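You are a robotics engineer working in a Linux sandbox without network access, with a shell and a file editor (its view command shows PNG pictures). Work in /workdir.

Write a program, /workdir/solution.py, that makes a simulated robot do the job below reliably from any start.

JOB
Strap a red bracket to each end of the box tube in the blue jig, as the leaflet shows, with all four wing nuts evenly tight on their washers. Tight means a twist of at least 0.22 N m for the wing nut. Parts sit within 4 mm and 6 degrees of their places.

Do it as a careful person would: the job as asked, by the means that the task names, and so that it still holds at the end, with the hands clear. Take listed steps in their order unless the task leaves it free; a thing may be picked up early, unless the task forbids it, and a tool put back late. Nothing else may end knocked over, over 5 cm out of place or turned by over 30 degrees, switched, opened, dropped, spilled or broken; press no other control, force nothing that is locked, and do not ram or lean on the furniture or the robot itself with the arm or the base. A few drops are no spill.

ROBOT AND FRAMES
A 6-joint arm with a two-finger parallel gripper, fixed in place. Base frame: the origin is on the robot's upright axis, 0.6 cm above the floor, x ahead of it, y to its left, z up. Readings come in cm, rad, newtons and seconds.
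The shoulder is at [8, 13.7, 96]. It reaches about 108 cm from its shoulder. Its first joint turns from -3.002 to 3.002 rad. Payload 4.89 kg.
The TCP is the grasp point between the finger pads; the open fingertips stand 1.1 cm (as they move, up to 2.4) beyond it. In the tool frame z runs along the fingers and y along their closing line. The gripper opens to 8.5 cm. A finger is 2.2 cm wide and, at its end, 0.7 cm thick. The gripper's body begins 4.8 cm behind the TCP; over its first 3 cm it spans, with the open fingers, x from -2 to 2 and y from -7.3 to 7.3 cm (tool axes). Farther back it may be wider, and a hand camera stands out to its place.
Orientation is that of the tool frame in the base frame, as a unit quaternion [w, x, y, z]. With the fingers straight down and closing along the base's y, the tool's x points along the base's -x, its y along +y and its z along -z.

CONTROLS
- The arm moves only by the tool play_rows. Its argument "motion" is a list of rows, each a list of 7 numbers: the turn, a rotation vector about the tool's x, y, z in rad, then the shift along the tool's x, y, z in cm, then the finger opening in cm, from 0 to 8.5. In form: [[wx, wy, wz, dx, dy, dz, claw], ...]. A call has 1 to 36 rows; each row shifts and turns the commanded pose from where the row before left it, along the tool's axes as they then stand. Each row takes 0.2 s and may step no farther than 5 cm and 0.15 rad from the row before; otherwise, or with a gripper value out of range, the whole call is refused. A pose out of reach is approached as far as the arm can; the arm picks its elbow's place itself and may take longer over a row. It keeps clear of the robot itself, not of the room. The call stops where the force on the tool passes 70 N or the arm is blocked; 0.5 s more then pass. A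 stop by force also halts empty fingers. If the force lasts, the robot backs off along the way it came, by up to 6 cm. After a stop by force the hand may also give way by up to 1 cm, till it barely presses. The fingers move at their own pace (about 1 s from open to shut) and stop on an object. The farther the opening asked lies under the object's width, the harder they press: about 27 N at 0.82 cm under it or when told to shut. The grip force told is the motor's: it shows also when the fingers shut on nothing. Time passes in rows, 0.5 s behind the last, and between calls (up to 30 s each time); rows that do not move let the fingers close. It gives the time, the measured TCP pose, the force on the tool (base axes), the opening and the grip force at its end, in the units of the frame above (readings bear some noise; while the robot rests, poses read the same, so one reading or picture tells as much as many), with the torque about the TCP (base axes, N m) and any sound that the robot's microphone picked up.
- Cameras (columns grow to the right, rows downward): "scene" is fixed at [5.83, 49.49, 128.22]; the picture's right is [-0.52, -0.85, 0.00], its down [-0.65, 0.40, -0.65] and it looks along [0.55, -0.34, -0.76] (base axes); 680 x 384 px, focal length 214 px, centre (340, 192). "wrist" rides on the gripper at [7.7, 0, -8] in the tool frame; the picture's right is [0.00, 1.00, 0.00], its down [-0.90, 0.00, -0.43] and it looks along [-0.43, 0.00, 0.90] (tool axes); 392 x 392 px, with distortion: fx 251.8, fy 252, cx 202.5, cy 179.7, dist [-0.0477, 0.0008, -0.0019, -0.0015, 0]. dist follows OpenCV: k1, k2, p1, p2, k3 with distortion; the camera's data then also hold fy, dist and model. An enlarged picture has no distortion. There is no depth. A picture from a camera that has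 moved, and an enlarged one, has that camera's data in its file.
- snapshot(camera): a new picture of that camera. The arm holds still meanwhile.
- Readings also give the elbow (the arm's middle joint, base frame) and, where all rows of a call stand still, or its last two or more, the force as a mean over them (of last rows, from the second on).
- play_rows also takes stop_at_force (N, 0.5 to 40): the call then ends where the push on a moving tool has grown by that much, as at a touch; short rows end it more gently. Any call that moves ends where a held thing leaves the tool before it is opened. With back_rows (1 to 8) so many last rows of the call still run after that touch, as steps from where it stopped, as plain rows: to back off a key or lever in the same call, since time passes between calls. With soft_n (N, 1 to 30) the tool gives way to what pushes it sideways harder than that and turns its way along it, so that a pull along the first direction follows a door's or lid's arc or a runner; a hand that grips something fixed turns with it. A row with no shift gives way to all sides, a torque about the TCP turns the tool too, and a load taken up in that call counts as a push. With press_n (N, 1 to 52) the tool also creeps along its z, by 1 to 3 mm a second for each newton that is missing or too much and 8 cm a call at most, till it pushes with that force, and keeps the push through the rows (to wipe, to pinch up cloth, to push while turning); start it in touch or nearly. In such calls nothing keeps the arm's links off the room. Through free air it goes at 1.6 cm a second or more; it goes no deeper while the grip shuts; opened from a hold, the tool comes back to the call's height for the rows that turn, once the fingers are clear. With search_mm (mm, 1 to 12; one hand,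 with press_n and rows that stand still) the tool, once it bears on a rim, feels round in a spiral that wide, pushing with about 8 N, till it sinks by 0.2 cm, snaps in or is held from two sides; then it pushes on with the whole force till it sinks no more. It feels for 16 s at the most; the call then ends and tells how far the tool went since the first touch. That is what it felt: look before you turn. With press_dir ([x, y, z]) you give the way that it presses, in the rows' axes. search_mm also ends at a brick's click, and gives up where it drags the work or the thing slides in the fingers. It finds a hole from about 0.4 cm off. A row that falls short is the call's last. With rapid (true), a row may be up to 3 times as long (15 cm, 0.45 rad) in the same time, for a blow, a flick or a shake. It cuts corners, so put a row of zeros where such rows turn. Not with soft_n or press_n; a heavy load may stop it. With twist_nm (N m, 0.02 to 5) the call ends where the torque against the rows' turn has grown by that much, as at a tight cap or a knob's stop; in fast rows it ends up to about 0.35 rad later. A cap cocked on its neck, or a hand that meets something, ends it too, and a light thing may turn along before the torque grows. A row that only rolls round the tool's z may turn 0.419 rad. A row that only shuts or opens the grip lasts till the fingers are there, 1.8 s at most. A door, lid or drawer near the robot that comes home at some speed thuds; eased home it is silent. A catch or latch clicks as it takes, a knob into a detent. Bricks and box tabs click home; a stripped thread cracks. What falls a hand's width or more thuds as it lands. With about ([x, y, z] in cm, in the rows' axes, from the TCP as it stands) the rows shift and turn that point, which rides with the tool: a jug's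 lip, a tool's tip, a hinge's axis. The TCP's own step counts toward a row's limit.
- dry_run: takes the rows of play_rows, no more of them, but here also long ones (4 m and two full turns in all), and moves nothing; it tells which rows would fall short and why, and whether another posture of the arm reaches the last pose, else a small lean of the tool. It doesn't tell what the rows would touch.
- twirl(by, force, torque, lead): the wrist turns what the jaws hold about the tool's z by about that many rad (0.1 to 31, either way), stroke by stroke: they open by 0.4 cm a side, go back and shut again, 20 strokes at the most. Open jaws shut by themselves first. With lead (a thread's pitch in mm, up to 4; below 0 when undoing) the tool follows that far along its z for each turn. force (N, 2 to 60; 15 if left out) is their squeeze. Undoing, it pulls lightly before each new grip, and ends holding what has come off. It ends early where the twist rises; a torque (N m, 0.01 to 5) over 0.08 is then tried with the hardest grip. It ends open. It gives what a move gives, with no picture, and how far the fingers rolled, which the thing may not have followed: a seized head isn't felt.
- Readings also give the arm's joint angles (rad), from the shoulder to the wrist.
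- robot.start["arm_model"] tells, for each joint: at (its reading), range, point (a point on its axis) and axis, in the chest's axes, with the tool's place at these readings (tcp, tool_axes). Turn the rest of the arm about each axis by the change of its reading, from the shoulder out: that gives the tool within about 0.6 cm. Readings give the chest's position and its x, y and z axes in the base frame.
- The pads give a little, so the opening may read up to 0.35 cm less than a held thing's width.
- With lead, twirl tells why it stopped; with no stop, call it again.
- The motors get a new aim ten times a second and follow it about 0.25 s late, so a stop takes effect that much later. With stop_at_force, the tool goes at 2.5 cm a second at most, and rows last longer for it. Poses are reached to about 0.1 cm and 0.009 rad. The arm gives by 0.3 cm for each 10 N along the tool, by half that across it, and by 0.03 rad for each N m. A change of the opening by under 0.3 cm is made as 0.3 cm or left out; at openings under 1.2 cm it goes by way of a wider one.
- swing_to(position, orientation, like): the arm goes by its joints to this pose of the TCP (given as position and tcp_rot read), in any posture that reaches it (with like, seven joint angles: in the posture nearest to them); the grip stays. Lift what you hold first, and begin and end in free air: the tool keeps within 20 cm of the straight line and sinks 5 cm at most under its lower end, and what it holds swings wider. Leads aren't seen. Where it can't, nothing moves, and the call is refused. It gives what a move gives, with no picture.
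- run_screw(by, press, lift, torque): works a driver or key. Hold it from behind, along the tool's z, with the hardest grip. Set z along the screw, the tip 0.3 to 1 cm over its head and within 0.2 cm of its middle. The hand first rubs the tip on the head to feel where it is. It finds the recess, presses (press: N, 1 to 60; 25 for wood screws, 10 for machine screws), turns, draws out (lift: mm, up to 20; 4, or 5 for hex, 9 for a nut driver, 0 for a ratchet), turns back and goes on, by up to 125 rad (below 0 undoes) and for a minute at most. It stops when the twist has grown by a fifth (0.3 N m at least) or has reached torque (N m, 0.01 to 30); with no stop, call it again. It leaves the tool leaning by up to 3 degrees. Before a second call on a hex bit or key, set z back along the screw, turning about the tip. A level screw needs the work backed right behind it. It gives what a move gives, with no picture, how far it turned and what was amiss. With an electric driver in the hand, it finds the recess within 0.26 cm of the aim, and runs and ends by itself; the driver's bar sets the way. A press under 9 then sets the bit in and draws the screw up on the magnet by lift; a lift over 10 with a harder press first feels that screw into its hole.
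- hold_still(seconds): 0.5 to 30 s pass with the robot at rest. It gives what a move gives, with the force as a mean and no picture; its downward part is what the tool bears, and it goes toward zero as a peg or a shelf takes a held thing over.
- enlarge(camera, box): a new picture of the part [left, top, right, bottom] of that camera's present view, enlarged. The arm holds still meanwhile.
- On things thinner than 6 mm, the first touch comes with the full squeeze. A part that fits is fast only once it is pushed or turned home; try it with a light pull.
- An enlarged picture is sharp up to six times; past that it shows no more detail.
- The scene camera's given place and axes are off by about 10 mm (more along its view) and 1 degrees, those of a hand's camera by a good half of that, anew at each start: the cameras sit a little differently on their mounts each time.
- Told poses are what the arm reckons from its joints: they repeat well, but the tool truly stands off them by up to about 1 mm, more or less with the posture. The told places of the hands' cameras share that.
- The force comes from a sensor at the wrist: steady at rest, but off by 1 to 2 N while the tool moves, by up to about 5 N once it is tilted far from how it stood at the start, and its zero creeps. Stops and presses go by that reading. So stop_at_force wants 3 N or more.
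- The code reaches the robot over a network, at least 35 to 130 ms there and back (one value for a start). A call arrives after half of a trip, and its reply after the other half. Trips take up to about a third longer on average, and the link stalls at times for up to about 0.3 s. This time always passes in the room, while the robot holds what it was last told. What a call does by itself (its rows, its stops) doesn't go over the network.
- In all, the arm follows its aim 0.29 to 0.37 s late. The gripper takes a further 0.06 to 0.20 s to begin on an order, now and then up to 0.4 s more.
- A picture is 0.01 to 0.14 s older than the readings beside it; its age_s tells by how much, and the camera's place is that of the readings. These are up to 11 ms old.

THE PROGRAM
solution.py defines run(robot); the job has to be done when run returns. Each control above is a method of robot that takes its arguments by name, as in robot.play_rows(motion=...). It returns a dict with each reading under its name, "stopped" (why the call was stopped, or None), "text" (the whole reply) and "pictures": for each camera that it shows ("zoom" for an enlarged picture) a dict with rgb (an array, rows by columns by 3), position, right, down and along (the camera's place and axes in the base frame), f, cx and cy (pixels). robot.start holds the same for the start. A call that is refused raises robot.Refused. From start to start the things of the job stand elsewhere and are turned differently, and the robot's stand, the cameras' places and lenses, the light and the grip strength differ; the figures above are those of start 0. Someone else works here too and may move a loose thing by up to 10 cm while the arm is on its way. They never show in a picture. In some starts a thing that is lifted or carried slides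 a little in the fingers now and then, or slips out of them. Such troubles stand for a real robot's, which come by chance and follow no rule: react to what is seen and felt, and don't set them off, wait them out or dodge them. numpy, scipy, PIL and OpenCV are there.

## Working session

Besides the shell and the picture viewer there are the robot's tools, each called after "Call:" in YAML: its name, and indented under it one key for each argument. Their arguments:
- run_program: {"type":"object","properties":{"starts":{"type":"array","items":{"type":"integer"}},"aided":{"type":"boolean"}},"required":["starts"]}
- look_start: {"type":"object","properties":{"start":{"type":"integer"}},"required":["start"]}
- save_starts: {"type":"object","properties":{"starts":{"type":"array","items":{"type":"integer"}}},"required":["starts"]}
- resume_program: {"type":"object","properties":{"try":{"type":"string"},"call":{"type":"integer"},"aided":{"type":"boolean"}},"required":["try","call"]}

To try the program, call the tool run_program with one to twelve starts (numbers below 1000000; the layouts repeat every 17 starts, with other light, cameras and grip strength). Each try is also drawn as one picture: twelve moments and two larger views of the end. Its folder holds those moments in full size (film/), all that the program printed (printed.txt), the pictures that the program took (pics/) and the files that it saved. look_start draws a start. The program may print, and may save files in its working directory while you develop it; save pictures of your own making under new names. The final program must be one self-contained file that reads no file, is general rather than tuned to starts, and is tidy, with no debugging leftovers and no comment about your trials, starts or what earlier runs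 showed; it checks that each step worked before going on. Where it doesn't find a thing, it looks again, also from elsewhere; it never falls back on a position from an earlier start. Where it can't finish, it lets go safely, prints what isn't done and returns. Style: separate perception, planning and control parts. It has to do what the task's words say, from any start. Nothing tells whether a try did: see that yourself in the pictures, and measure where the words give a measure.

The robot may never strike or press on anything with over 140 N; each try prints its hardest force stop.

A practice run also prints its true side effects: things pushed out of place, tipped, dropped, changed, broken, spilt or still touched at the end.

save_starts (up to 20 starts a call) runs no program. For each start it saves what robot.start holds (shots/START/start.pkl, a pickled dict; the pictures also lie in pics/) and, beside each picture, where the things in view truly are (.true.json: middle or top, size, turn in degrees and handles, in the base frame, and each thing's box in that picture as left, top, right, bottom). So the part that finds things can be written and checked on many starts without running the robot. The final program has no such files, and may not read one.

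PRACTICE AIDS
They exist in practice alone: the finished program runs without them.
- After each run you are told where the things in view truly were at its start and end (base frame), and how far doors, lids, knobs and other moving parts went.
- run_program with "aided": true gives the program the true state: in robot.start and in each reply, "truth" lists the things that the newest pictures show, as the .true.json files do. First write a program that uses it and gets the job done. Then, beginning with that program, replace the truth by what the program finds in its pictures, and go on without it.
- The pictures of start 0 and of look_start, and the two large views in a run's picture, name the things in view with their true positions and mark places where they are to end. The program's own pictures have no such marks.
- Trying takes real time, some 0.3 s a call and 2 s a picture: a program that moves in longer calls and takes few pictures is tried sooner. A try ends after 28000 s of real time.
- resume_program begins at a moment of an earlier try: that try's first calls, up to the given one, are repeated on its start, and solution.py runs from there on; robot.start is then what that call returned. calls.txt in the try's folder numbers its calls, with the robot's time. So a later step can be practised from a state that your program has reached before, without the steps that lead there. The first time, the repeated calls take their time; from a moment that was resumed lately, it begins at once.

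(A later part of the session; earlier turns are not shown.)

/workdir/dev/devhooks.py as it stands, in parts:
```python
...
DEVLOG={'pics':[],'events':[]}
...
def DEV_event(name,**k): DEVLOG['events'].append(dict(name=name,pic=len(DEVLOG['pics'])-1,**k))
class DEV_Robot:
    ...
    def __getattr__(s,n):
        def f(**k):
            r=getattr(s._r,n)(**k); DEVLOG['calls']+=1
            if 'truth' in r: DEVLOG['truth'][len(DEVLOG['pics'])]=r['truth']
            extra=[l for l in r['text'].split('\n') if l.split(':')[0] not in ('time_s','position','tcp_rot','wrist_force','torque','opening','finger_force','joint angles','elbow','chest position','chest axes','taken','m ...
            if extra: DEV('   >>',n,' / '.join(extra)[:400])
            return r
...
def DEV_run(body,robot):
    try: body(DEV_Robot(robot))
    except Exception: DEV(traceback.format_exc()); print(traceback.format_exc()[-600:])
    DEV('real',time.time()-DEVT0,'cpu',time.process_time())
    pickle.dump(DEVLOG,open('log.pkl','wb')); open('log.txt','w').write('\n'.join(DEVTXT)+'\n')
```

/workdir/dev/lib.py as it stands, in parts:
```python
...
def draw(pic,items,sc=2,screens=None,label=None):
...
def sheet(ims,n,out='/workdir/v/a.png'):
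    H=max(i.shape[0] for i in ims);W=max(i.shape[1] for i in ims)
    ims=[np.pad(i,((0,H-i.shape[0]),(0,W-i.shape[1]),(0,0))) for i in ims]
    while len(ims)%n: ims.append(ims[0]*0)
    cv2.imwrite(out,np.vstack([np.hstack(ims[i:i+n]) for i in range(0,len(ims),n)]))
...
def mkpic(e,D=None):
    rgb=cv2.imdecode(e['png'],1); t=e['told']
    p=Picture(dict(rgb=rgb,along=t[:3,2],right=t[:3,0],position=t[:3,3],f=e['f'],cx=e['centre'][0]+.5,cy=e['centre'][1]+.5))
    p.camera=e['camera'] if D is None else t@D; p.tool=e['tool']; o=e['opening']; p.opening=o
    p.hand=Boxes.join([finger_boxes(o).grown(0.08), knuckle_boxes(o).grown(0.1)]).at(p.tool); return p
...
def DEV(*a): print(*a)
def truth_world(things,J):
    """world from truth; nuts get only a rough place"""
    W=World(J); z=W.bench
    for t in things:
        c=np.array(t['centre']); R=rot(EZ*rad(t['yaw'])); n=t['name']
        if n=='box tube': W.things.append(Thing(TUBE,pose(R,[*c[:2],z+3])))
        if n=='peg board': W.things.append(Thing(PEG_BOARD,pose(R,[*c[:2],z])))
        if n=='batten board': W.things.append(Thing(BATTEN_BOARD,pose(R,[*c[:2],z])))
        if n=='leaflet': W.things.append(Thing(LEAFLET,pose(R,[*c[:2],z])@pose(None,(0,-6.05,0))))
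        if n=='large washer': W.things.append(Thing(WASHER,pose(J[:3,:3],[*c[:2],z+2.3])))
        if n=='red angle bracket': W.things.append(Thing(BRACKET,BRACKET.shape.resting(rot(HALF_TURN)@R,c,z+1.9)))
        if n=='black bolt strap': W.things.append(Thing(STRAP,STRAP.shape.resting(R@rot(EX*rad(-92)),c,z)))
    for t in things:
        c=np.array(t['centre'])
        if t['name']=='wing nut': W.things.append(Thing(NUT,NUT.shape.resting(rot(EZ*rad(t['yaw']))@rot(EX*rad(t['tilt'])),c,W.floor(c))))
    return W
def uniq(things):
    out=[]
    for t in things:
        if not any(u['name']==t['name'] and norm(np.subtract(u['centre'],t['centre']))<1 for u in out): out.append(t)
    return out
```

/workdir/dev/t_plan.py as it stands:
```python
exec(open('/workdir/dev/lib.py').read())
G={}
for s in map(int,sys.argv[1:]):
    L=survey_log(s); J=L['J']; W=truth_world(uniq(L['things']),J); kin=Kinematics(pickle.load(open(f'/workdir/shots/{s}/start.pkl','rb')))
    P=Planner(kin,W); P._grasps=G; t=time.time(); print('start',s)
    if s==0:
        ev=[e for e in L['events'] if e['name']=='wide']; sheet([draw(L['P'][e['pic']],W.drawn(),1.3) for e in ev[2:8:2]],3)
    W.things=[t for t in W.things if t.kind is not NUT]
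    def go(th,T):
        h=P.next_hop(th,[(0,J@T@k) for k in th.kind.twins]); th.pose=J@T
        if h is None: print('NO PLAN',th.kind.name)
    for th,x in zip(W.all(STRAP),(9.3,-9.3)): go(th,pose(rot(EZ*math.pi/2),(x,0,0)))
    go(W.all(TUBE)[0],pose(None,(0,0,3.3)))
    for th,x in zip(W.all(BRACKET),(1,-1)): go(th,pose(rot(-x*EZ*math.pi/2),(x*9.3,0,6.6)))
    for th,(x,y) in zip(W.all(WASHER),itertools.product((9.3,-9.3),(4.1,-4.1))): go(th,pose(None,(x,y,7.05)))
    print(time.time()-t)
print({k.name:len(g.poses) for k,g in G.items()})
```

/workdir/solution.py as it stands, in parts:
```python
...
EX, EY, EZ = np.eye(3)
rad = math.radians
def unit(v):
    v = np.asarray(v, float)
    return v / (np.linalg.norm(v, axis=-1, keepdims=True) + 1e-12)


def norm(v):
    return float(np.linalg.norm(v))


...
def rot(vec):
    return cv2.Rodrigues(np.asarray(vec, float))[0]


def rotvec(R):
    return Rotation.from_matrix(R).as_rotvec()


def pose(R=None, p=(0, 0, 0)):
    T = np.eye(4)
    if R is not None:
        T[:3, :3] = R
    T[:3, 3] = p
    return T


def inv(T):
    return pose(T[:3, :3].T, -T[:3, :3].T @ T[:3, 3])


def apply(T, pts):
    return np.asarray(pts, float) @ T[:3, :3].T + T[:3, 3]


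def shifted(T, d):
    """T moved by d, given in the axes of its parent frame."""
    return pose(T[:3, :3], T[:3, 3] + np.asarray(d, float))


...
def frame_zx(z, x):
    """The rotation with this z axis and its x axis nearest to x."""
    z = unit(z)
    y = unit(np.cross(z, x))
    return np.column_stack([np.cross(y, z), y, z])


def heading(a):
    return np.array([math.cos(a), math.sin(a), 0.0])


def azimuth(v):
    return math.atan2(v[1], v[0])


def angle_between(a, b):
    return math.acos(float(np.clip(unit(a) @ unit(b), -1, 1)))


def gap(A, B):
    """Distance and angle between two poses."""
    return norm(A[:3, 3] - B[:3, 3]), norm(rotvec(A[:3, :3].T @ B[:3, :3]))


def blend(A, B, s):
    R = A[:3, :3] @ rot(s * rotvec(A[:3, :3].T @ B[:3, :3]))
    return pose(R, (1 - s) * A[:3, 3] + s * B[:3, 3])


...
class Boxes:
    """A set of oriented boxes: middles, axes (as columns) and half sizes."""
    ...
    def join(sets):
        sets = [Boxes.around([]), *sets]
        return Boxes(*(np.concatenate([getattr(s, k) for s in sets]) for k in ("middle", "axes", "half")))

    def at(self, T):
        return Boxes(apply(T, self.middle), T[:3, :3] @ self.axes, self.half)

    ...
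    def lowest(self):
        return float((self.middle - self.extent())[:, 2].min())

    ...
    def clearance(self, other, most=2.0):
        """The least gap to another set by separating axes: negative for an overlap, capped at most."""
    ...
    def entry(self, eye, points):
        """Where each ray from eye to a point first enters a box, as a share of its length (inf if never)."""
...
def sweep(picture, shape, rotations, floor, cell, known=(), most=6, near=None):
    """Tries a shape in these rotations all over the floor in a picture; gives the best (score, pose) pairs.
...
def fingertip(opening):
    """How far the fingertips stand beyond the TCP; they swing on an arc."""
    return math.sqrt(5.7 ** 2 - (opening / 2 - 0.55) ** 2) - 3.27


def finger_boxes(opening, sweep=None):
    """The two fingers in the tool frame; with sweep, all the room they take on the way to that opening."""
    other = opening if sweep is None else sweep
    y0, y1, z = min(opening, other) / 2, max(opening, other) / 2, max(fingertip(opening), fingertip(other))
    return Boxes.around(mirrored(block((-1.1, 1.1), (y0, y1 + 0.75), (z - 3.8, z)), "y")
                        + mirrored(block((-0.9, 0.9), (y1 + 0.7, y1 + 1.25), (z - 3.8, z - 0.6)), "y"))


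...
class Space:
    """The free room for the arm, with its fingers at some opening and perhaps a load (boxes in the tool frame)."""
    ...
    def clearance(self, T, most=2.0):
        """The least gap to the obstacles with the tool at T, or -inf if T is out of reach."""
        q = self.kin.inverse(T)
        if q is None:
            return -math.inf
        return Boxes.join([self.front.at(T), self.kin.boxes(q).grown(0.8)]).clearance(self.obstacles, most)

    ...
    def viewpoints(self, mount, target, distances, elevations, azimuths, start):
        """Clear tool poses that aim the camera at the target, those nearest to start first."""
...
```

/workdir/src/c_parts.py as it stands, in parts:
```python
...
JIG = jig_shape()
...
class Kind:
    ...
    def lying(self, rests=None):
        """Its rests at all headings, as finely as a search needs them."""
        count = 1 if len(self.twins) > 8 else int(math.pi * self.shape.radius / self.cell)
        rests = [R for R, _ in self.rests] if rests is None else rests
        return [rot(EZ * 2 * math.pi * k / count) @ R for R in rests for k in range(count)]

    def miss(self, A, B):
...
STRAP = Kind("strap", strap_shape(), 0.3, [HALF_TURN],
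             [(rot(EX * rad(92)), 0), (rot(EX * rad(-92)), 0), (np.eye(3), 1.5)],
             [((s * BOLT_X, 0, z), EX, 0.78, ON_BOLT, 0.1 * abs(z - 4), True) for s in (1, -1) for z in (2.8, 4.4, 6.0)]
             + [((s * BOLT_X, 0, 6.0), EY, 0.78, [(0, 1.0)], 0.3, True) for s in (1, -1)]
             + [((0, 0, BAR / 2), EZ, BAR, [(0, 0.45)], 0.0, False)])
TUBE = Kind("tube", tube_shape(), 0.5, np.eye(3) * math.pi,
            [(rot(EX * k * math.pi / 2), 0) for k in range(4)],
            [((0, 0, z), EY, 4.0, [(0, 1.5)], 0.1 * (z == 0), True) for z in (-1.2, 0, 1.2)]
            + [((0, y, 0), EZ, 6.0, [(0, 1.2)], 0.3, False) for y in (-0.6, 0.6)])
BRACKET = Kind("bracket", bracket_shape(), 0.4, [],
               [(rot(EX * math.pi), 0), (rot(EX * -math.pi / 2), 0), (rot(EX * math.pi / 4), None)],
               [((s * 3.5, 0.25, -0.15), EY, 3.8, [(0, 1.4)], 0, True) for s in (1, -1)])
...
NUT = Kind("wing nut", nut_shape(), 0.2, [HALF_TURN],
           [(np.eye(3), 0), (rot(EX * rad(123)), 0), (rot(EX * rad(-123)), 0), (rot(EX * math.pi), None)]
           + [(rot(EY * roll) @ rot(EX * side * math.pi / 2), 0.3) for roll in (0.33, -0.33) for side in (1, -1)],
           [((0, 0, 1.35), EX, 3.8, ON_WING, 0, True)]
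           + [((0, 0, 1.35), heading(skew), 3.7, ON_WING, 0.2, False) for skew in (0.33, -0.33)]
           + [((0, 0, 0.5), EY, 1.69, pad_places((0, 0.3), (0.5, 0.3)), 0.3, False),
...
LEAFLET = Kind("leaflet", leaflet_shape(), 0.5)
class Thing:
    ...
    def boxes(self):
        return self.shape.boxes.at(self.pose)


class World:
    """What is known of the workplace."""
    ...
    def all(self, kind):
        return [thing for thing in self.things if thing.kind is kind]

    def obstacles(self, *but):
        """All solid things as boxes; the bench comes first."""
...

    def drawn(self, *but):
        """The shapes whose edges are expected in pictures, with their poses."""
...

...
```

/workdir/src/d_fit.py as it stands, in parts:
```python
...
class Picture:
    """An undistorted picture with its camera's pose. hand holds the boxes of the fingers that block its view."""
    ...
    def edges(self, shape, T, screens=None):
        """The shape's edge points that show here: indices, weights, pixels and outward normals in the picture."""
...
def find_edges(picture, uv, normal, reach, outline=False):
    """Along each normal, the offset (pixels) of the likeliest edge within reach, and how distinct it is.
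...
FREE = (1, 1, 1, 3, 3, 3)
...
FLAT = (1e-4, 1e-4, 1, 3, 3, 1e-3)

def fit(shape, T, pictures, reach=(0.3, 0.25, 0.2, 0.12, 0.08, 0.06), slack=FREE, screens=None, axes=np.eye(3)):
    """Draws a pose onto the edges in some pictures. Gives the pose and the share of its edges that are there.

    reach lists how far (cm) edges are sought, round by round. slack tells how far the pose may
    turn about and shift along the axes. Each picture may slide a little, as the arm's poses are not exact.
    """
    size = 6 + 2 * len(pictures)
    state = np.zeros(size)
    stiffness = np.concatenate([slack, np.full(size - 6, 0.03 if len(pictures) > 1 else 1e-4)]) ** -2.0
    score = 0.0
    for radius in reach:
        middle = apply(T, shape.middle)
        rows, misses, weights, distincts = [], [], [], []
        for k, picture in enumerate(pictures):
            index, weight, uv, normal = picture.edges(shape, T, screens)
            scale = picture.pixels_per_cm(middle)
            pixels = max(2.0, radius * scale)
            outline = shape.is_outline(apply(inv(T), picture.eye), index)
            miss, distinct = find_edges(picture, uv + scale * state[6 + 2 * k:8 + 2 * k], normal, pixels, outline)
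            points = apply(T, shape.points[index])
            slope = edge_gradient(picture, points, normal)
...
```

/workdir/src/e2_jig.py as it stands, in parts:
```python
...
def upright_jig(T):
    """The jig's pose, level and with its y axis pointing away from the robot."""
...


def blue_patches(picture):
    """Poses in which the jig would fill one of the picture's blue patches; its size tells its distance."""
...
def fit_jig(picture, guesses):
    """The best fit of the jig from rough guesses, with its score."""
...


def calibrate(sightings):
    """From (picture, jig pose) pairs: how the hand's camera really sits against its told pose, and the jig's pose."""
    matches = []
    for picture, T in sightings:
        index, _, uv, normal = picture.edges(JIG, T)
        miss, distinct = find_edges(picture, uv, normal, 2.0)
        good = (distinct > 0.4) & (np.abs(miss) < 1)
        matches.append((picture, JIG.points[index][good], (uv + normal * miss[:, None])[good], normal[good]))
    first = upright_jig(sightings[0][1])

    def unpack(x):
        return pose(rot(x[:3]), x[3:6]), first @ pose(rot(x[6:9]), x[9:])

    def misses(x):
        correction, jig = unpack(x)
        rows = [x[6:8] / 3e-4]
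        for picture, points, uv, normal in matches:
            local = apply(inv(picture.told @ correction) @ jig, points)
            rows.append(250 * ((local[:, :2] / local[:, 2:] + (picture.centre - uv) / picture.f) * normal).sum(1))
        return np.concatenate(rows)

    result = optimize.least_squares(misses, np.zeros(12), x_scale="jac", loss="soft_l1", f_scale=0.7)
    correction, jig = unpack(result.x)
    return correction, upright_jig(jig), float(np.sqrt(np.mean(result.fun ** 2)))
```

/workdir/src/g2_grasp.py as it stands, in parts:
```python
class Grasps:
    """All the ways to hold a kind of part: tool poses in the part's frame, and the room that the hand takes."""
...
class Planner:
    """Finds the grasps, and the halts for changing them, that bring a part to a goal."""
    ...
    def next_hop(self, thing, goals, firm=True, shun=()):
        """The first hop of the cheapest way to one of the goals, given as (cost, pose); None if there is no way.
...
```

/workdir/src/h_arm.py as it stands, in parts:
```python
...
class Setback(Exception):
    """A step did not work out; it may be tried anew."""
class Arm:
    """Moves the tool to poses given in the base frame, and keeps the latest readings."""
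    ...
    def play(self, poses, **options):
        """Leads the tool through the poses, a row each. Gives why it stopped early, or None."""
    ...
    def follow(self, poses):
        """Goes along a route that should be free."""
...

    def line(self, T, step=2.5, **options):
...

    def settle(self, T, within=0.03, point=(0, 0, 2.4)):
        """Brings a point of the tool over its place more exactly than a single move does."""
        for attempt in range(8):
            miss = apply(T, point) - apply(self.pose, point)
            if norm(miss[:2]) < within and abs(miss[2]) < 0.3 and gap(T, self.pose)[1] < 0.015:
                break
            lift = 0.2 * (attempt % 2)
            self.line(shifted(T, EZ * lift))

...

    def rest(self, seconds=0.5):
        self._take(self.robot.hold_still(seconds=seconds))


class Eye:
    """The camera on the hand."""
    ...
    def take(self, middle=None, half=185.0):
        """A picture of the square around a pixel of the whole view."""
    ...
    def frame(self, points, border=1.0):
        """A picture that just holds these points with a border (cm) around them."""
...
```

```bash
cd /workdir
python - <<'E'
p='/workdir/src/d_fit.py'; s=open(p).read()
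s=s.replace('''def fit(shape, T, pictures, reach=(0.3, 0.25, 0.2, 0.12, 0.08, 0.06), slack=FREE, screens=None, axes=np.eye(3)):''','''NEAR = (0.3, 0.25, 0.2, 0.12, 0.08, 0.06)


def fit(shape, T, pictures, reach=NEAR, slack=FREE, screens=None, about=None):''')
s=s.replace('''    turn about and shift along the axes. Each picture''','''    turn about and shift along the base's axes, or those of the frame named about.
    Each picture''')
s=s.replace('''    score = 0.0
    for radius in reach:
        middle = apply(T, shape.middle)
''','''    axes, pivot = (np.eye(3), shape.middle) if about is None else (about[:3, :3], apply(inv(T), about[:3, 3]))
    score = 0.0
    for radius in reach:
        middle = apply(T, pivot)
''')
open(p,'w').write(s)

p='/workdir/src/e2_jig.py'; s=open(p).read()
s=s[:s.index('def calibrate')]+'''def calibrate(sightings, height=None):
    """From (picture, jig pose) pairs: how the hand's camera really sits against its told pose, and the jig's pose.

    height is that of the jig's plate, if it is known.
    """
    matches = []
    for picture, T in sightings:
        index, _, uv, normal = picture.edges(JIG, T)
        miss, distinct = find_edges(picture, uv, normal, 2.0)
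        good = (distinct > 0.4) & (np.abs(miss) < 1)
        matches.append((picture, JIG.points[index][good], (uv + normal * miss[:, None])[good], normal[good]))
    first = upright_jig(sightings[0][1])

    def unpack(x):
        return pose(rot(x[:3]), x[3:6]), first @ pose(rot(x[6:9]), x[9:])

    def misses(x):
        correction, jig = unpack(x)
        rows = [np.repeat([x[6] / 3e-3, x[7] / 3e-3, 0 if height is None else (jig[2, 3] - height) / 0.02], 100)]
        for picture, points, uv, normal in matches:
            local = apply(inv(picture.told @ correction) @ jig, points)
            rows.append(250 * ((local[:, :2] / local[:, 2:] + (picture.centre - uv) / picture.f) * normal).sum(1))
        return np.concatenate(rows)

    result = optimize.least_squares(misses, np.zeros(12), x_scale="jac", loss="soft_l1", f_scale=0.7)
    correction, jig = unpack(result.x)
    return correction, upright_jig(jig), float(np.sqrt(np.mean(result.fun ** 2)))


def recognise(kind, pictures, centre, radius, world, but=()):
    """The best (pose, score) for such a thing lying anyhow within radius of a point, in some close pictures."""
    screens = world.obstacles(*but)[1:]
    ring = [centre + radius * heading(a) for a in np.arange(8) * math.pi / 4]
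    guesses = []
    for floor in {world.floor(point) for point in (centre, *ring)}:
        guesses += sweep(pictures, kind, kind.lying(), np.append(centre[:2], floor), radius, world.drawn(*but), most=6)
    guesses = sorted(guesses, key=lambda guess: -guess[0])[:8]
    fits = [fit(kind.shape, T, pictures, (2 * kind.cell, *NEAR), FREE, screens) for _, T in guesses]
    DEV("recognise", kind.name, [(round(a, 2), round(b, 2)) for (a, _), (_, b) in zip(guesses, fits)])  # DEV
    return max(fits, key=lambda found: found[1])


'''
open(p,'w').write(s)

p='/workdir/src/c_parts.py'; s=open(p).read()
s=s.replace('''        return [rot(EZ * 2 * math.pi * k / count) @ R for R in rests for k in range(count)]
''','''        rests = [R for k, R in enumerate(rests)
                 if all(R[2] @ twin[:3, :3] @ other[2] < 0.999 for twin in self.twins for other in rests[:k])]
        return [rot(EZ * 2 * math.pi * k / count) @ R for R in rests for k in range(count)]
''')
open(p,'w').write(s)

p='/workdir/src/h_arm.py'; s=open(p).read()
a=s.index('    def settle('); b=s.index('    def rest(')
s=s[:a]+'''    def settle(self, T):
        """Goes to a pose close by, and makes up for what the first move leaves."""
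        self.line(T)
        for _ in range(2):
            shift, turn = gap(T, self.pose)
            if shift > 0.07 or turn > 0.008:
                self.aim = self.pose
                self.line(T)

    def feel(self, T, force=4.0, slow=0.7):
        """Goes straight to T, the last of the way slowly, unless it touches something first. Tells if it did."""
        length = gap(self.aim, T)[0]
        brisk = max(0.0, length - slow)
        marks = [*np.arange(brisk, 0, -0.45)[::-1], *np.arange(length, brisk + 0.01, -0.12)[::-1]]
        return bool(self.play([blend(self.aim, T, mark / length) for mark in marks], stop_at_force=force))

    def grip(self, opening):
        self.claw = opening
        self.play([self.aim] * 2)

'''+s[b:]
open(p,'w').write(s)

open('/workdir/src/i1_scout.py','w').write('''class Pilot:
    """Takes the hand, and the thing it holds, about the workplace without touching anything."""

    def __init__(self, arm, world):
        self.arm, self.world = arm, world
        self.held, self.hold = None, None

    def space(self):
        load = None if self.held is None else self.held.shape.boxes.at(self.hold)
        return Space(self.arm.kin, self.world.obstacles(self.held), self.arm.opening, load)

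    def travel(self, T):
        route = self.space().route(self.arm.aim, T, 4.5 if self.held is None else 3.0)
        if route is not None:
            self.arm.follow(route + route[-1:])
        return route is not None


class Scout:
    """Carries the camera to where it is needed, and keeps what is known of the workplace up to date."""

    def __init__(self, pilot, eye):
        self.pilot, self.eye, self.arm, self.world = pilot, eye, pilot.arm, pilot.world

    def view(self, target, distances, elevations, azimuths, suits=lambda eye: True):
        """Aims the camera at a point; angles are in degrees, azimuths against the jig's y. Tells if it could."""
        ahead = azimuth(self.world.jig[:3, 1])
        poses = self.pilot.space().viewpoints(self.eye.mount, target, distances, np.radians(elevations),
                                              ahead + np.radians(azimuths), self.arm.aim)
        return any(suits((T @ self.eye.mount)[:3, 3]) and self.pilot.travel(T) for T in poses)

    def close_ups(self, thing, count=3, border=1.0):
        """Pictures of a thing from well separated sides that leave it in open view."""
        middle, pictures = thing.middle, []
        points = apply(thing.pose, thing.shape.points[::7])
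        screens, distance = self.world.obstacles(thing)[1:], 14 + 1.5 * thing.shape.radius
        if self.arm.opening < 8:
            self.arm.grip(8.5)

        def suits(eye, apart, shown):
            return (all(angle_between(eye - middle, p.eye - middle) > rad(apart) for p in pictures)
                    and np.mean(screens.entry(eye, points) > 0.99) >= shown)

        for apart, shown in ((42, 0.9), (35, 0.7), (35, 0.4), (25, 0.0)):
            while len(pictures) < count and self.view(
                    middle, (distance, distance + 7), (62, 45) if pictures else (70, 55), range(-180, 180, 30),
                    lambda eye: suits(eye, apart, shown)):
                pictures.append(self.eye.frame(points, border))
        return pictures

    def gauge(self):
        """Finds out exactly where the jig is, and how the camera sits on the hand, by looking and by a touch."""
        world, pictures = self.world, []
        for elevation, turn in ((65, 0), (38, 0), (38, 80), (65, 130), (95, 90), (95, 0), (95, -90), (65, -130), (38, -80)):
            if self.view(world.jig[:3, 3], (23, 27, 32), (elevation, 0.7 * elevation + 20), [turn]):
                pictures.append(self.eye.take())
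        self._calibrate(pictures, None)
        over = world.jig @ pose(frame_zx(-EZ, -EY), (0, 0, fingertip(0)))
        spots = [over @ pose(None, (x, y, 0)) for x in (0, -4, 4) for y in (0, -2, 2)]
        others = Boxes.join([thing.boxes for thing in world.things])
        spot = max(spots, key=lambda T: min(6.0, others.distance(T[:3, 3])[0]))
        self.arm.grip(0)
        if self.pilot.travel(shifted(spot, 3 * EZ)) and self.arm.feel(shifted(spot, -0.8 * EZ), slow=1.6):
            height = self.arm.pose[2, 3] - fingertip(0)
            self.arm.line(shifted(spot, 6 * EZ))
            DEV("touch", height - world.jig[2, 3])  # DEV
            self._calibrate(pictures, height)

    def _calibrate(self, pictures, height):
        for reach in ((1.6, 1.2, 0.8, 0.5), (0.8, 0.5), ()) if height is None else [()]:
            fits = [(p, *fit(JIG, self.world.jig, [p], (*reach, 0.3, 0.2, 0.1))) for p in pictures]
            least = 0.7 * max(score for _, _, score in fits)
            self.eye.correction, self.world.jig, miss = calibrate([(p, T) for p, T, s in fits if s > least], height)
            DEV("calibrate", [round(s, 2) for _, _, s in fits], self.eye.correction[:3, 3], self.world.jig[:3, 3], miss)  # DEV
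            for picture in pictures:
                picture.camera = picture.told @ self.eye.correction

    def examine(self, thing, count=3):
        """Finds a thing's exact pose near where it is thought to be; gives the pictures and the fit's score."""
        pictures = self.close_ups(thing, count, 1.5)
        screens = self.world.obstacles(thing)[1:]
        T, score = fit(thing.shape, thing.pose, pictures, (2 * thing.kind.cell, *NEAR), FREE, screens)
        DEV("examine", thing.kind.name, score)  # DEV
        if thing.kind is NUT or score < 0.5:
            T, score = max((T, score), recognise(thing.kind, pictures, thing.middle, 1.5, self.world, [thing]), key=lambda f: f[1])
        DEV_fit("examine", thing, T, score, pictures, self.world)  # DEV
        thing.pose = T
        return pictures, score


''')

open('/workdir/src/i2_handle.py','w').write('''class Handler:
    """Picks things up and puts them down."""

    def __init__(self, scout):
        self.scout, self.pilot, self.eye = scout, scout.pilot, scout.eye
        self.arm, self.world = scout.arm, scout.world

    def _opening_for(self, tool, width, thing):
        """How far the fingers may open around a thing without meeting anything else."""
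        others = self.world.obstacles(thing)[1:]
        least = min(0.2, finger_boxes(width + Grasps.PLAY).at(tool).clearance(others) - 0.01)
        return next(min(8.5, width + play) for play in (1.8, 1.4, 1.0, 0.75, Grasps.PLAY)
                    if finger_boxes(width + play).at(tool).clearance(others) > least)

    def _standoff(self, tool, opening, length=5.0):
        """A pose from which the open hand can go straight to the tool pose."""
        space = Space(self.arm.kin, self.world.obstacles(), opening)
        least = min(0.2, space.clearance(tool) - 0.03)
        up = unit(EZ - tool[:3, 1] * tool[2, 1])
        for share in (0.0, 0.3, 0.6):
            way = unit(share * up - (1 - share) * tool[:3, 2])
            if all(space.clearance(shifted(tool, d * way)) > least for d in np.arange(0.5, length + 0.1, 0.5)):
                return shifted(tool, length * way)
        return shifted(tool, length * up)

    def pick(self, thing, hop, pictures):
        arm = self.arm
        tool = thing.pose @ hop.grasp
        opening = self._opening_for(tool, hop.width, thing)
        if not self.pilot.travel(self._standoff(tool, opening)):
            raise Setback(f"no clear way to the {thing.kind.name}")
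        picture = self.eye.frame(apply(thing.pose, thing.shape.corners))
        T, score = fit(thing.shape, thing.pose, [picture], NEAR, FLAT, self.world.obstacles(thing)[1:])
        DEV_fit("last look", thing, T, score, [picture], self.world)  # DEV
        arm.grip(opening)
        floor = self.world.floor(apply(tool, EZ * 2))
        height = finger_boxes(opening).at(tool).lowest() - floor
        if finger_boxes(hop.width).at(tool).lowest() - floor < 0.2:
            touched = arm.feel(shifted(tool, 0.3 * EZ), slow=0.1) or arm.feel(shifted(tool, -(height + 0.4) * EZ), 3.0, 1.0)
            short = arm.pose[2, 3] - tool[2, 3] + height
            DEV("touch floor", touched, short, "height", height)  # DEV
            if short > 0.25:
                raise Setback(f"the fingers met something on their way round the {thing.kind.name}")
            tool = shifted(tool, short * EZ * touched)
            arm.line(tool)
        elif arm.feel(tool):
            raise Setback(f"the fingers met something on their way round the {thing.kind.name}")
        arm.grip(0)
        DEV("gripped", arm.opening, "of", hop.width, arm.squeeze, "F", arm.force, "off", (inv(tool) @ arm.pose)[:3, 3])  # DEV
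        off = (inv(tool) @ arm.pose)[:3, 3] * (1, 0, 1)
        self.pilot.held, self.pilot.hold = thing, shifted(inv(hop.grasp), -off)
        arm.line(shifted(arm.aim, 4 * EZ), 1.5)
        DEV("lifted", arm.opening, arm.squeeze, "F", arm.force)  # DEV
        self.check_hold()

    def check_hold(self):
        """Looks how the held thing sits in the fingers."""
        thing, arm = self.pilot.held, self.arm
        picture = self.eye.frame(apply(arm.pose @ self.pilot.hold, thing.shape.corners), 0.7)
        pinch = picture.tool @ pose(None, EZ * (fingertip(arm.opening) - 0.4))
        thing.pose = picture.tool @ self.pilot.hold
        T, score = fit(thing.shape, thing.pose, [picture], NEAR, (0.03, 0.1, 0.03, 0.15, 0.03, 0.1), about=pinch)
        DEV_fit("in hand", thing, T, score, [picture], self.world, pinch)  # DEV
        thing.pose, self.pilot.hold = T, inv(picture.tool) @ T

    def bring(self, target, height):
        """Carries the held thing to that height over a target pose."""
        if not self.pilot.travel(shifted(target, height * EZ) @ inv(self.pilot.hold)):
            raise Setback(f"no clear way for the {self.pilot.held.kind.name}")
        self.check_hold()
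        self.arm.settle(shifted(target, height * EZ) @ inv(self.pilot.hold))

    def lower(self, target, force=4.0, beyond=0.3, slow=1.0):
        """Lowers the held thing until it bears on something; gives its height over the target then."""
        self.arm.feel(shifted(target, -beyond * EZ) @ inv(self.pilot.hold), force, slow)
        return self.height_over(target)

    def height_over(self, target):
        height = (self.arm.pose @ self.pilot.hold)[2, 3] - target[2, 3]
        DEV("height", height, "lateral", ((self.arm.pose @ self.pilot.hold)[:3, 3] - target[:3, 3]) @ self.world.jig[:3, :2], "F", self.arm.force, self.arm.torque, self.arm.opening)  # DEV
        return height

    def release(self):
        """Lets go and draws the hand back."""
        thing, arm = self.pilot.held, self.arm
        thing.pose, self.pilot.held = arm.pose @ self.pilot.hold, None
        arm.grip(self._opening_for(arm.pose, arm.opening + 0.1, thing))
        arm.line(self._standoff(arm.pose, arm.opening), 1.5)


''')
E
cat >> dev/devhooks.py <<'E'
DEV_NAMES={'strap':'black bolt strap','tube':'box tube','bracket':'red angle bracket','washer':'large washer'}
def DEV_fit(tag,thing,T,score,pictures,world,frame=None):
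    F=world.jig if frame is None else frame; c=thing.shape.middle if frame is None else apply(inv(thing.pose),frame[:3,3])
    mid=apply(T,thing.shape.middle); tr=''
    if DEVLOG['truth']:
        cand=[t for t in DEVLOG['truth'][max(DEVLOG['truth'])] if t['name']==DEV_NAMES.get(thing.kind.name,thing.kind.name)]
        if cand:
            t=min(cand,key=lambda t:norm(t['centre']-mid)); tr=f"| truth-fit {((t['centre']-mid)@F[:3,:3]).round(2)} tilt {t['tilt']}"
    DEV(tag,thing.kind.name,f'{score:.2f} at',apply(inv(world.jig),mid).round(2),f'tilt {math.degrees(angle_between(T[:3,2],EZ)):.1f} moved',((apply(T,c)-apply(thing.pose,c))@F[:3,:3]).round(2),np.degrees(rotvec(T[:3,:3]@thing.pose[:3,:3].T)@F[:3,:3]).round(1),tr)
    DEV_event('fit',tag=tag,kind=thing.kind.name,T=T,score=score,pics=[p.id for p in pictures],world=[(t.kind.name,t.pose) for t in world.things if t is not thing],jig=world.jig,prior=thing.pose)
E
python - <<'E'
s=open('/workdir/dev/lib.py').read()
a=s.index('def truth_world'); open('/workdir/dev/truthw.py','w').write(s[a:])
s=s[:a]+'''exec(open('/workdir/dev/truthw.py').read())
KINDS={k.name:k for k in list(globals().values()) if isinstance(k,Kind)}
def load(run):
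    return pickle.load(open(sorted(glob.glob(f'/workdir/runs/*{run}/log.pkl'))[-1],'rb'))
def ev_world(e):
    W=World(e['jig']); W.things=[Thing(KINDS[n],T) for n,T in e['world']]; return W
'''
open('/workdir/dev/lib.py','w').write(s)
open('/workdir/dev/show.py','w').write('''exec(open('/workdir/dev/lib.py').read())
# show.py run scale ncols ids...   (a-b ranges)
L=load(sys.argv[1]); sc=float(sys.argv[2]); ids=[]
for a in sys.argv[4:]: ids+=list(range(int(a.split('-')[0]),int(a.split('-')[-1])+1))
ims=[]
for i in ids:
    if i>=len(L['pics']): break
    ev=[e for e in L['events'] if e['name']=='fit' and i in e['pics']][-2:]
    ims.append(draw(mkpic(L['pics'][i]),[(KINDS[e['kind']].shape,e['T']) for e in ev],sc,label=f"{i} "+' '.join(f"{e['tag']} {e['score']:.2f}" for e in ev)))
sheet(ims,int(sys.argv[3]))
''')
E
cat > dev/x6.py <<'E'

def setup(robot):
    arm=Arm(robot); eye=Eye(arm)
    p=Picture(robot.start['pictures']['scene']); J,s=fit_jig(p,blue_patches(p)); J=upright_jig(J)
    W=World(J); W.things=[Thing(LEAFLET,J@pose(None,(x,17,0))) for x in (-10,10)]
    pilot=Pilot(arm,W); sc=Scout(pilot,eye)
    sc.view(J[:3,3],[36],[75],[0]); p=eye.take(); J,s=fit_jig(p,blue_patches(p)+[J]); W.jig=upright_jig(J)
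    sc.gauge(); J=W.jig
    for x,y in ((-35,5),(0,8),(24,8),(24,-8)):
        if sc.view(apply(J,(x,y,0)),[36,42,48],[78,68,58],[0]): eye.take()
    W.things=truth_world(uniq([t for k in sorted(DEVLOG['truth'])[::-1] for t in DEVLOG['truth'][k]]),J).things
    return arm,eye,W,pilot,sc,Handler(sc),Planner(arm.kin,W)
def body(robot):
    arm,eye,W,pilot,sc,H,P=setup(robot); J=W.jig
    def fetch(th,goals,firm=True):
        for k in range(4):
            pics,s=sc.examine(th); hop=P.next_hop(th,goals,firm); H.pick(th,hop,pics)
            if hop.last: return hop.target
            H.bring(hop.target,2.5); H.lower(hop.target); H.release()
    def twins(th,T): return [(0,J@T@k) for k in th.kind.twins]
    for th,x in zip(sorted(W.all(STRAP),key=lambda t:t.middle@J[:3,0]),(-9.3,9.3)):
        T=fetch(th,twins(th,pose(rot(EZ*math.pi/2),(x,0,0)))); H.bring(T,2.5); H.lower(T,slow=1.8); H.release(); sc.examine(th)
    th=W.all(TUBE)[0]; T=fetch(th,twins(th,pose(None,(0,0,3.3)))); H.bring(T,4); H.lower(T,slow=2.8); H.release(); sc.examine(th)
    for th,x in zip(W.all(BRACKET),(1,-1)):
        st=min(W.all(STRAP),key=lambda t:-x*t.middle@J[:3,0]); sc.examine(st)
        a,b=apply(st.pose,[(4.1,0,7.4),(-4.1,0,7.4)]); d=(a-b)*np.sign((a-b)@J[:3,1])*-x
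        T=fetch(th,[(0,pose(frame_zx(EZ,d),[*(a+b)[:2]/2,J[2,3]+6.6]))]); H.bring(T,2.5)
        if H.lower(T,slow=1.8)>.3:
            eye.take(); arm.play([arm.aim]*3,press_n=8,search_mm=3); H.height_over(T)
        H.release(); sc.examine(th)
def run(robot): DEV_run(body,robot)
E
cat > mk.sh <<'E'
cat /workdir/src/*.py /workdir/dev/devhooks.py /workdir/dev/truthw.py "$@" > /workdir/solution.py; python -c "import ast;ast.parse(open('/workdir/solution.py').read())"
E
sed -i "s/ and 'times; it has' not in l\]/ and 'times; it has' not in l and 'changed by as much as was asked' not in l]/" dev/devhooks.py
sh mk.sh dev/x6.py
```

```text
(no output)
```

Call:
run_program:
  starts: [7]
  aided: true

```text
start 7: the program ran to its end; ended at 328 s after 183 calls; force stops 0; side effects: rail bracket0 is still touched; picture: runs/013_start7/film.png
truly, at the start (base frame, cm): box tube middle [13.9, 79.9, 76.3], turned -157.0 degrees; black bolt strap middle [48.5, 64.3, 73.8], turned -34.0 degrees; red angle bracket middle [23.7, 68.6, 77.1], turned -109.0 degrees; large washer middle [66.4, 38.0, 75.6], turned -138.0 degrees; large washer middle [70.4, 33.5, 75.6], turned -138.0 degrees; black bolt strap middle [62.8, 51.3, 73.8], turned -35.0 degrees; red angle bracket middle [30.9, 66.3, 77.1], turned -109.0 degrees; large washer middle [70.0, 41.3, 75.6], turned -138.0 degrees; large washer middle [74.1, 36.9, 75.6], turned -138.0 degrees; wing nut middle [67.7, 29.8, 75.3], turned 5.0 degrees; wing nut middle [54.5, 24.4, 74.1], turned -125.0 degrees; wing nut middle [58.8, 22.6, 74.1], turned -45.0 degrees; wing nut middle [76.7, 40.6, 74.1], turned 85.0 degrees; square picket middle [69.5, 14.6, 84.0], turned -41.0 degrees; square picket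 middle [72.5, 18.0, 84.0], turned -41.0 degrees; peg board middle [66.5, 34.1, 74.6], turned -48.0 degrees
truly, at the end (base frame, cm): box tube middle [47.1, 47.6, 77.3], turned -42.0 degrees; black bolt strap middle [40.2, 53.7, 77.8], turned 48.0 degrees; red angle bracket middle [23.8, 68.6, 81.1], turned -108.0 degrees; large washer middle [66.4, 38.0, 75.6], turned -138.0 degrees; large washer middle [70.4, 33.5, 75.6], turned -138.0 degrees; black bolt strap middle [54.2, 41.3, 77.8], turned 48.0 degrees; red angle bracket middle [30.9, 66.3, 77.1], turned -109.0 degrees; large washer middle [70.0, 41.3, 75.6], turned -138.0 degrees; large washer middle [74.1, 36.9, 75.6], turned -138.0 degrees; wing nut middle [67.7, 29.8, 75.3], turned 5.0 degrees; wing nut middle [54.5, 24.4, 74.1], turned -125.0 degrees; wing nut middle [58.8, 22.6, 74.1], turned -45.0 degrees; wing nut middle [76.7, 40.6, 74.1], turned 85.0 degrees; batten board middle [26.7, 67.6, 76.0], turned -19.0 degrees; leaflet middle [66.5, 66.7, 88.0], turned -39.0 degrees
Traceback (most recent call last):
  File "solution.py", line 1390, in DEV_run
    try: body(DEV_Robot(robot))
         ~~~~^^^^^^^^^^^^^^^^^^
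  File "solution.py", line 1452, in body
    T=fetch(th,[(0,pose(frame_zx(EZ,d),[*(a+b)[:2]/2,J[2,3]+6.6]))]); H.bring(T,2.5)
                                                                      ~~~~~~~^^^^^^^
  File "solution.py", line 1347, in bring
    raise Setback(f"no clear way for the {self.pilot.held.kind.name}")
<run_path>.Setback: no clear way for the bracket
```

```bash
cd /workdir && cat runs/013_start7/log.txt | cut -c1-220
```

```text
[9|21] calibrate [0.73, 0.73, 0.31, 0.75, 0.76, 0.77, 0.74, 0.77, 0.34] [0.053 0.347 1.465] [47.163 47.609 74.113] 0.409
[9|21] calibrate [0.73, 0.73, 0.72, 0.75, 0.76, 0.77, 0.74, 0.77, 0.74] [0.11  0.347 1.486] [47.162 47.601 74.089] 0.442
[9|21] calibrate [0.73, 0.73, 0.72, 0.75, 0.76, 0.77, 0.74, 0.77, 0.74] [0.109 0.348 1.487] [47.162 47.601 74.089] 0.442
[9|25] touch 0.018
[9|25] calibrate [0.73, 0.73, 0.72, 0.75, 0.76, 0.77, 0.74, 0.77, 0.74] [0.109 0.369 1.474] [47.162 47.601 74.105] 0.444
[16|40] examine strap 0.441
[16|40] recognise strap [(0.56, 0.39), (0.37, 0.23), (0.36, 0.34), (0.34, 0.27), (0.33, 0.21), (0.3, 0.19)]
[16|40] examine strap 0.44 at [-10.08  13.43  -0.31] tilt 92.0 moved [-0.06  0.   -0.03] [-0.   0.2  0.4] | truth-fit [ 0.06 -0.    0.  ] tilt 92
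[16|40] plan strap 31 checked; [(2, 2, 0.3, 0.3), (42, 50, 0.78, 1.8)]
[17|42] last look strap 0.46 at [-10.03  13.4   -0.31] tilt 92.0 moved [ 0.05 -0.04  0.  ] [ 0.  -0.  -0.5] | truth-fit [0.01 0.03 0.  ] tilt 92
[17|45] touch floor True -0.018 height 0.106
[17|47] gripped 0.250 of 0.300 63.100 F [0.3 0.  0.1] off [-0.029  0.008 -0.024]
[17|48] lifted 0.250 63.400 F [-0.1 -0.1 -1.7]
[18|49] in hand strap 0.55 at [-9.95 13.44  3.64] tilt 93.1 moved [-0.1   0.02 -0.01] [ 1.1 -1.9  0.5] | truth-fit [ 0.07 -0.01 -0.05] tilt 92
[19|51] in hand strap 0.59 at [-40.06 -12.25   2.18] tilt 91.9 moved [-0.03  0.01  0.03] [ 0.  -0.3 -0.1] | truth-fit [ 0.14  0.03 -0.11] tilt 91
[19|53] height 0.049 lateral [-0.06   0.038] F [-0.4 -0.3  0.6] [0.13 0.01 0.01] 0.250
[22|62] examine strap 0.442
[22|62] recognise strap [(0.56, 0.35), (0.37, 0.29), (0.32, 0.24), (0.32, 0.22), (0.31, 0.23), (0.31, 0.21)]
[22|62] examine strap 0.44 at [-39.95 -12.26  -0.26] tilt 92.9 moved [ 0.1   0.01 -0.03] [ 0.7 -0.6  0.6] | truth-fit [ 0.07 -0.01 -0.04] tilt 92
[22|62] plan strap 3 checked; [(43, 50, 0.78, 1.8)]
[23|64] last look strap 0.55 at [-39.89 -12.23  -0.26] tilt 92.9 moved [0.07 0.03 0.  ] [ 0.  0. -0.] | truth-fit [ 0.01 -0.05 -0.04] tilt 92
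[23|67] touch floor True -0.011 height 0.078
[23|69] gripped 0.760 of 0.780 69.300 F [ 1.2 -2.4  0.1] off [-0.039 -0.001 -0.008]
[23|70] lifted 0.760 68.800 F [ 1.  -2.4 -1.6]
[24|71] in hand strap 0.63 at [-39.93 -12.24   3.71] tilt 92.0 moved [-0.04  0.03 -0.01] [0.7 1.  0.1] | truth-fit [0.06 0.03 0.11] tilt 92
[25|73] in hand strap 0.66 at [-9.22 -0.03  6.22] tilt 0.3 moved [0.   0.01 0.01] [-0.   0.2 -0. ] | truth-fit [0.01 0.01 0.04] tilt 0
[25|75] height -0.011 lateral [ 0.095 -0.06 ] F [-1.2  1.3  0.1] [-0.1  0.   0. ] 0.760
[28|84] examine strap 0.648
[28|84] examine strap 0.65 at [-9.26 -0.07  3.59] tilt 0.1 moved [-0.04 -0.01 -0.1 ] [ 0.   0.4 -0.2] | truth-fit [ 0.07 -0.02  0.11] tilt 0
[31|90] examine strap 0.490
[31|90] recognise strap [(0.56, 0.49), (0.33, 0.22), (0.32, 0.24), (0.3, 0.24), (0.3, 0.27), (0.3, 0.3)]
[31|90] examine strap 0.49 at [ 9.24 13.23 -0.26] tilt 91.5 moved [-0.07  0.13  0.02] [  19.7 -178.7    5.5] | truth-fit [ 0.07 -0.13 -0.04] tilt 92
[31|90] plan strap 31 checked; [(2, 2, 0.3, 0.3), (42, 50, 0.78, 1.8)]
[32|92] last look strap 0.50 at [ 9.26 13.19 -0.26] tilt 91.5 moved [ 0.02 -0.04 -0.  ] [-0.   0.  -0.3] | truth-fit [ 0.05 -0.09 -0.04] tilt 92
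[32|95] touch floor True -0.002 height 0.139
[32|97] gripped 0.250 of 0.300 62.900 F [-0.1  0.  -0.2] off [ 0.018 -0.018  0.039]
[32|98] lifted 0.250 63.100 F [-0.2 -0.2 -1.8]
[33|99] in hand strap 0.55 at [ 9.32 13.21  3.72] tilt 92.5 moved [-0.08  0.01  0.05] [ 1.2 -1.7  0.6] | truth-fit [ 0.09 -0.03 -0.08] tilt 92
[34|102] in hand strap 0.54 at [-39.94 -12.27   2.26] tilt 92.6 moved [-0.    0.02  0.01] [ 0.5 -2.9 -0.1] | truth-fit [0.05 0.01 0.16] tilt 91
[34|104] height 0.530 lateral [-0.059  0.085] F [ 0.3 -0.2  0.3] [ 0.07  0.07 -0.01] 0.250
[37|113] examine strap 0.424
[37|113] recognise strap [(0.56, 0.42), (0.32, 0.2), (0.31, 0.19), (0.3, 0.32), (0.3, 0.17), (0.3, 0.26)]
[37|113] examine strap 0.42 at [-39.88 -12.2   -0.31] tilt 92.5 moved [ 0.2   0.02 -0.56] [ 0.4 -0.1  0.8] | truth-fit [ 0.07 -0.01  0.01] tilt 92
[37|113] plan strap 3 checked; [(63, 30, 0.78, 2.2)]
[38|115] last look strap 0.54 at [-39.89 -11.36  -0.31] tilt 92.5 moved [-0.01  0.84  0.  ] [ 0.  -0.  -0.3] | truth-fit [ 0.08 -0.85  0.01] tilt 92
[38|118] touch floor True -0.002 height 0.101
[38|120] gripped 0.760 of 0.780 68.600 F [ 0.6 -2.4 -0.5] off [-0.007  0.008  0.016]
[38|121] lifted 0.760 68.400 F [ 1.  -2.5 -2.1]
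[39|122] in hand strap 0.59 at [-39.89 -12.23   3.73] tilt 92.4 moved [-0.05  0.02  0.02] [0.2 0.1 0.3] | truth-fit [ 0.06 -0.01 -0.02] tilt 92
[40|124] in hand strap 0.72 at [ 9.37 -0.09  6.28] tilt 0.3 moved [ 0.    0.01 -0.03] [ 0.1 -0.2 -0.2] | truth-fit [ 0.01 -0.06 -0.02] tilt 0
[40|127] height -0.065 lateral [-0.037  0.009] F [-0.7  1.   0.1] [-0.08 -0.12 -0.01] 0.760
[43|136] examine strap 0.651
[43|136] examine strap 0.65 at [ 9.24 -0.01  3.58] tilt 0.2 moved [-0.04 -0.03 -0.05] [ 0.2 -0.   0. ] | truth-fit [0.   0.01 0.11] tilt 0
[46|142] examine tube 0.683
[46|142] examine tube 0.68 at [-46.34   2.33   2.17] tilt 2.1 moved [-0.04  0.02 -0.03] [1.  1.9 0.3] | truth-fit [ 0.04 -0.02  0.02] tilt 0
[46|142] plan tube 2 checked; [(2, 0, 4.0, 0.2)]
[47|144] last look tube 0.56 at [-46.45   2.24   2.17] tilt 2.1 moved [-0.11 -0.09 -0.  ] [-0.  -0.  -0.1] | truth-fit [0.15 0.07 0.02] tilt 0
[47|147] gripped 4.010 of 4.000 66.000 F [ 1.1 -1.7 -0.3] off [ 0.043  0.029 -0.031]
[47|148] lifted 4.010 66.100 F [ 0.1 -0.3 -6.7]
[48|149] in hand tube 0.66 at [-46.32   2.35   6.06] tilt 2.1 moved [-0.   -0.    0.06] [-0.3 -1.7  0.4] | truth-fit [-0.03  0.03 -0.14] tilt 1
[49|151] in hand tube 0.74 at [ 0.02 -0.04  7.2 ] tilt 0.5 moved [-0.    0.    0.05] [ 0.4  0.4 -0.3] | truth-fit [-0.07 -0.01 -0.1 ] tilt 2
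[49|155] height 1.480 lateral [-0.102  0.003] F [ 0.   0.2 -5.8] [-0.01 -0.01 -0.01] 4.010
[52|164] examine tube 0.545
[52|164] examine tube 0.55 at [-0.06  0.01  3.34] tilt 0.6 moved [ 0.04  0.01 -1.44] [-0.4 -0.6 -0.4] | truth-fit [ 0.01 -0.05 -0.15] tilt 0
[55|170] examine strap 0.620
[55|170] examine strap 0.62 at [ 9.4  -0.01  3.59] tilt 0.1 moved [0.16 0.   0.01] [ 0.  -0.2 -0.4] | truth-fit [ 0.05 -0.08  0.1 ] tilt 0
[58|176] examine bracket 0.884
[58|176] examine bracket 0.88 at [-31.52   0.35   3.  ] tilt 0.2 moved [-0.03  0.06  0.  ] [-0.1  0.2  0.4] | truth-fit [ 0.03 -0.06 -0.01] tilt 90
[58|176] plan bracket 2 checked; [(0, 0, 3.8, 0.5)]
[59|178] last look bracket 0.84 at [-31.52   0.36   3.  ] tilt 0.2 moved [-0.    0.01  0.  ] [ 0.   0.  -0.1] | truth-fit [ 0.04 -0.07 -0.01] tilt 90
[59|181] gripped 3.760 of 3.800 68.800 F [-0.6 -1.4  2. ] off [-0.021 -0.024 -0.047]
[59|182] lifted 3.760 68.500 F [ 0.2  0.  -4.2]
[60|183] in hand bracket 0.75 at [-31.44   0.32   6.94] tilt 0.9 moved [0.   0.02 0.02] [ 0.3  0.5 -0.1] | truth-fit [-0.02 -0.04 -0.06] tilt 90
[60|183] Traceback (most recent call last):
  File "solution.py", line 1390, in DEV_run
    try: body(DEV_Robot(robot))
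         ~~~~^^^^^^^^^^^^^^^^^^
  File "solution.py", line 1452, in body
    T=fetch(th,[(0,pose(frame_zx(EZ,d),[*(a+b)[:2]/2,J[2,3]+6.6]))]); H.bring(T,2.5)
                                                                      ~~~~~~~^^^^^^^
  File "solution.py", line 1347, in bring
    raise Setback(f"no clear way for the {self.pilot.held.kind.name}")
<run_path>.Setback: no clear way for the bracket

[60|183] real 205.114 cpu 18.557
```

```bash
cd /workdir && python dev/show.py 013_start7 1.3 3 15 18 24 25 27 28 49 54 60
```

```text
(no output)
```

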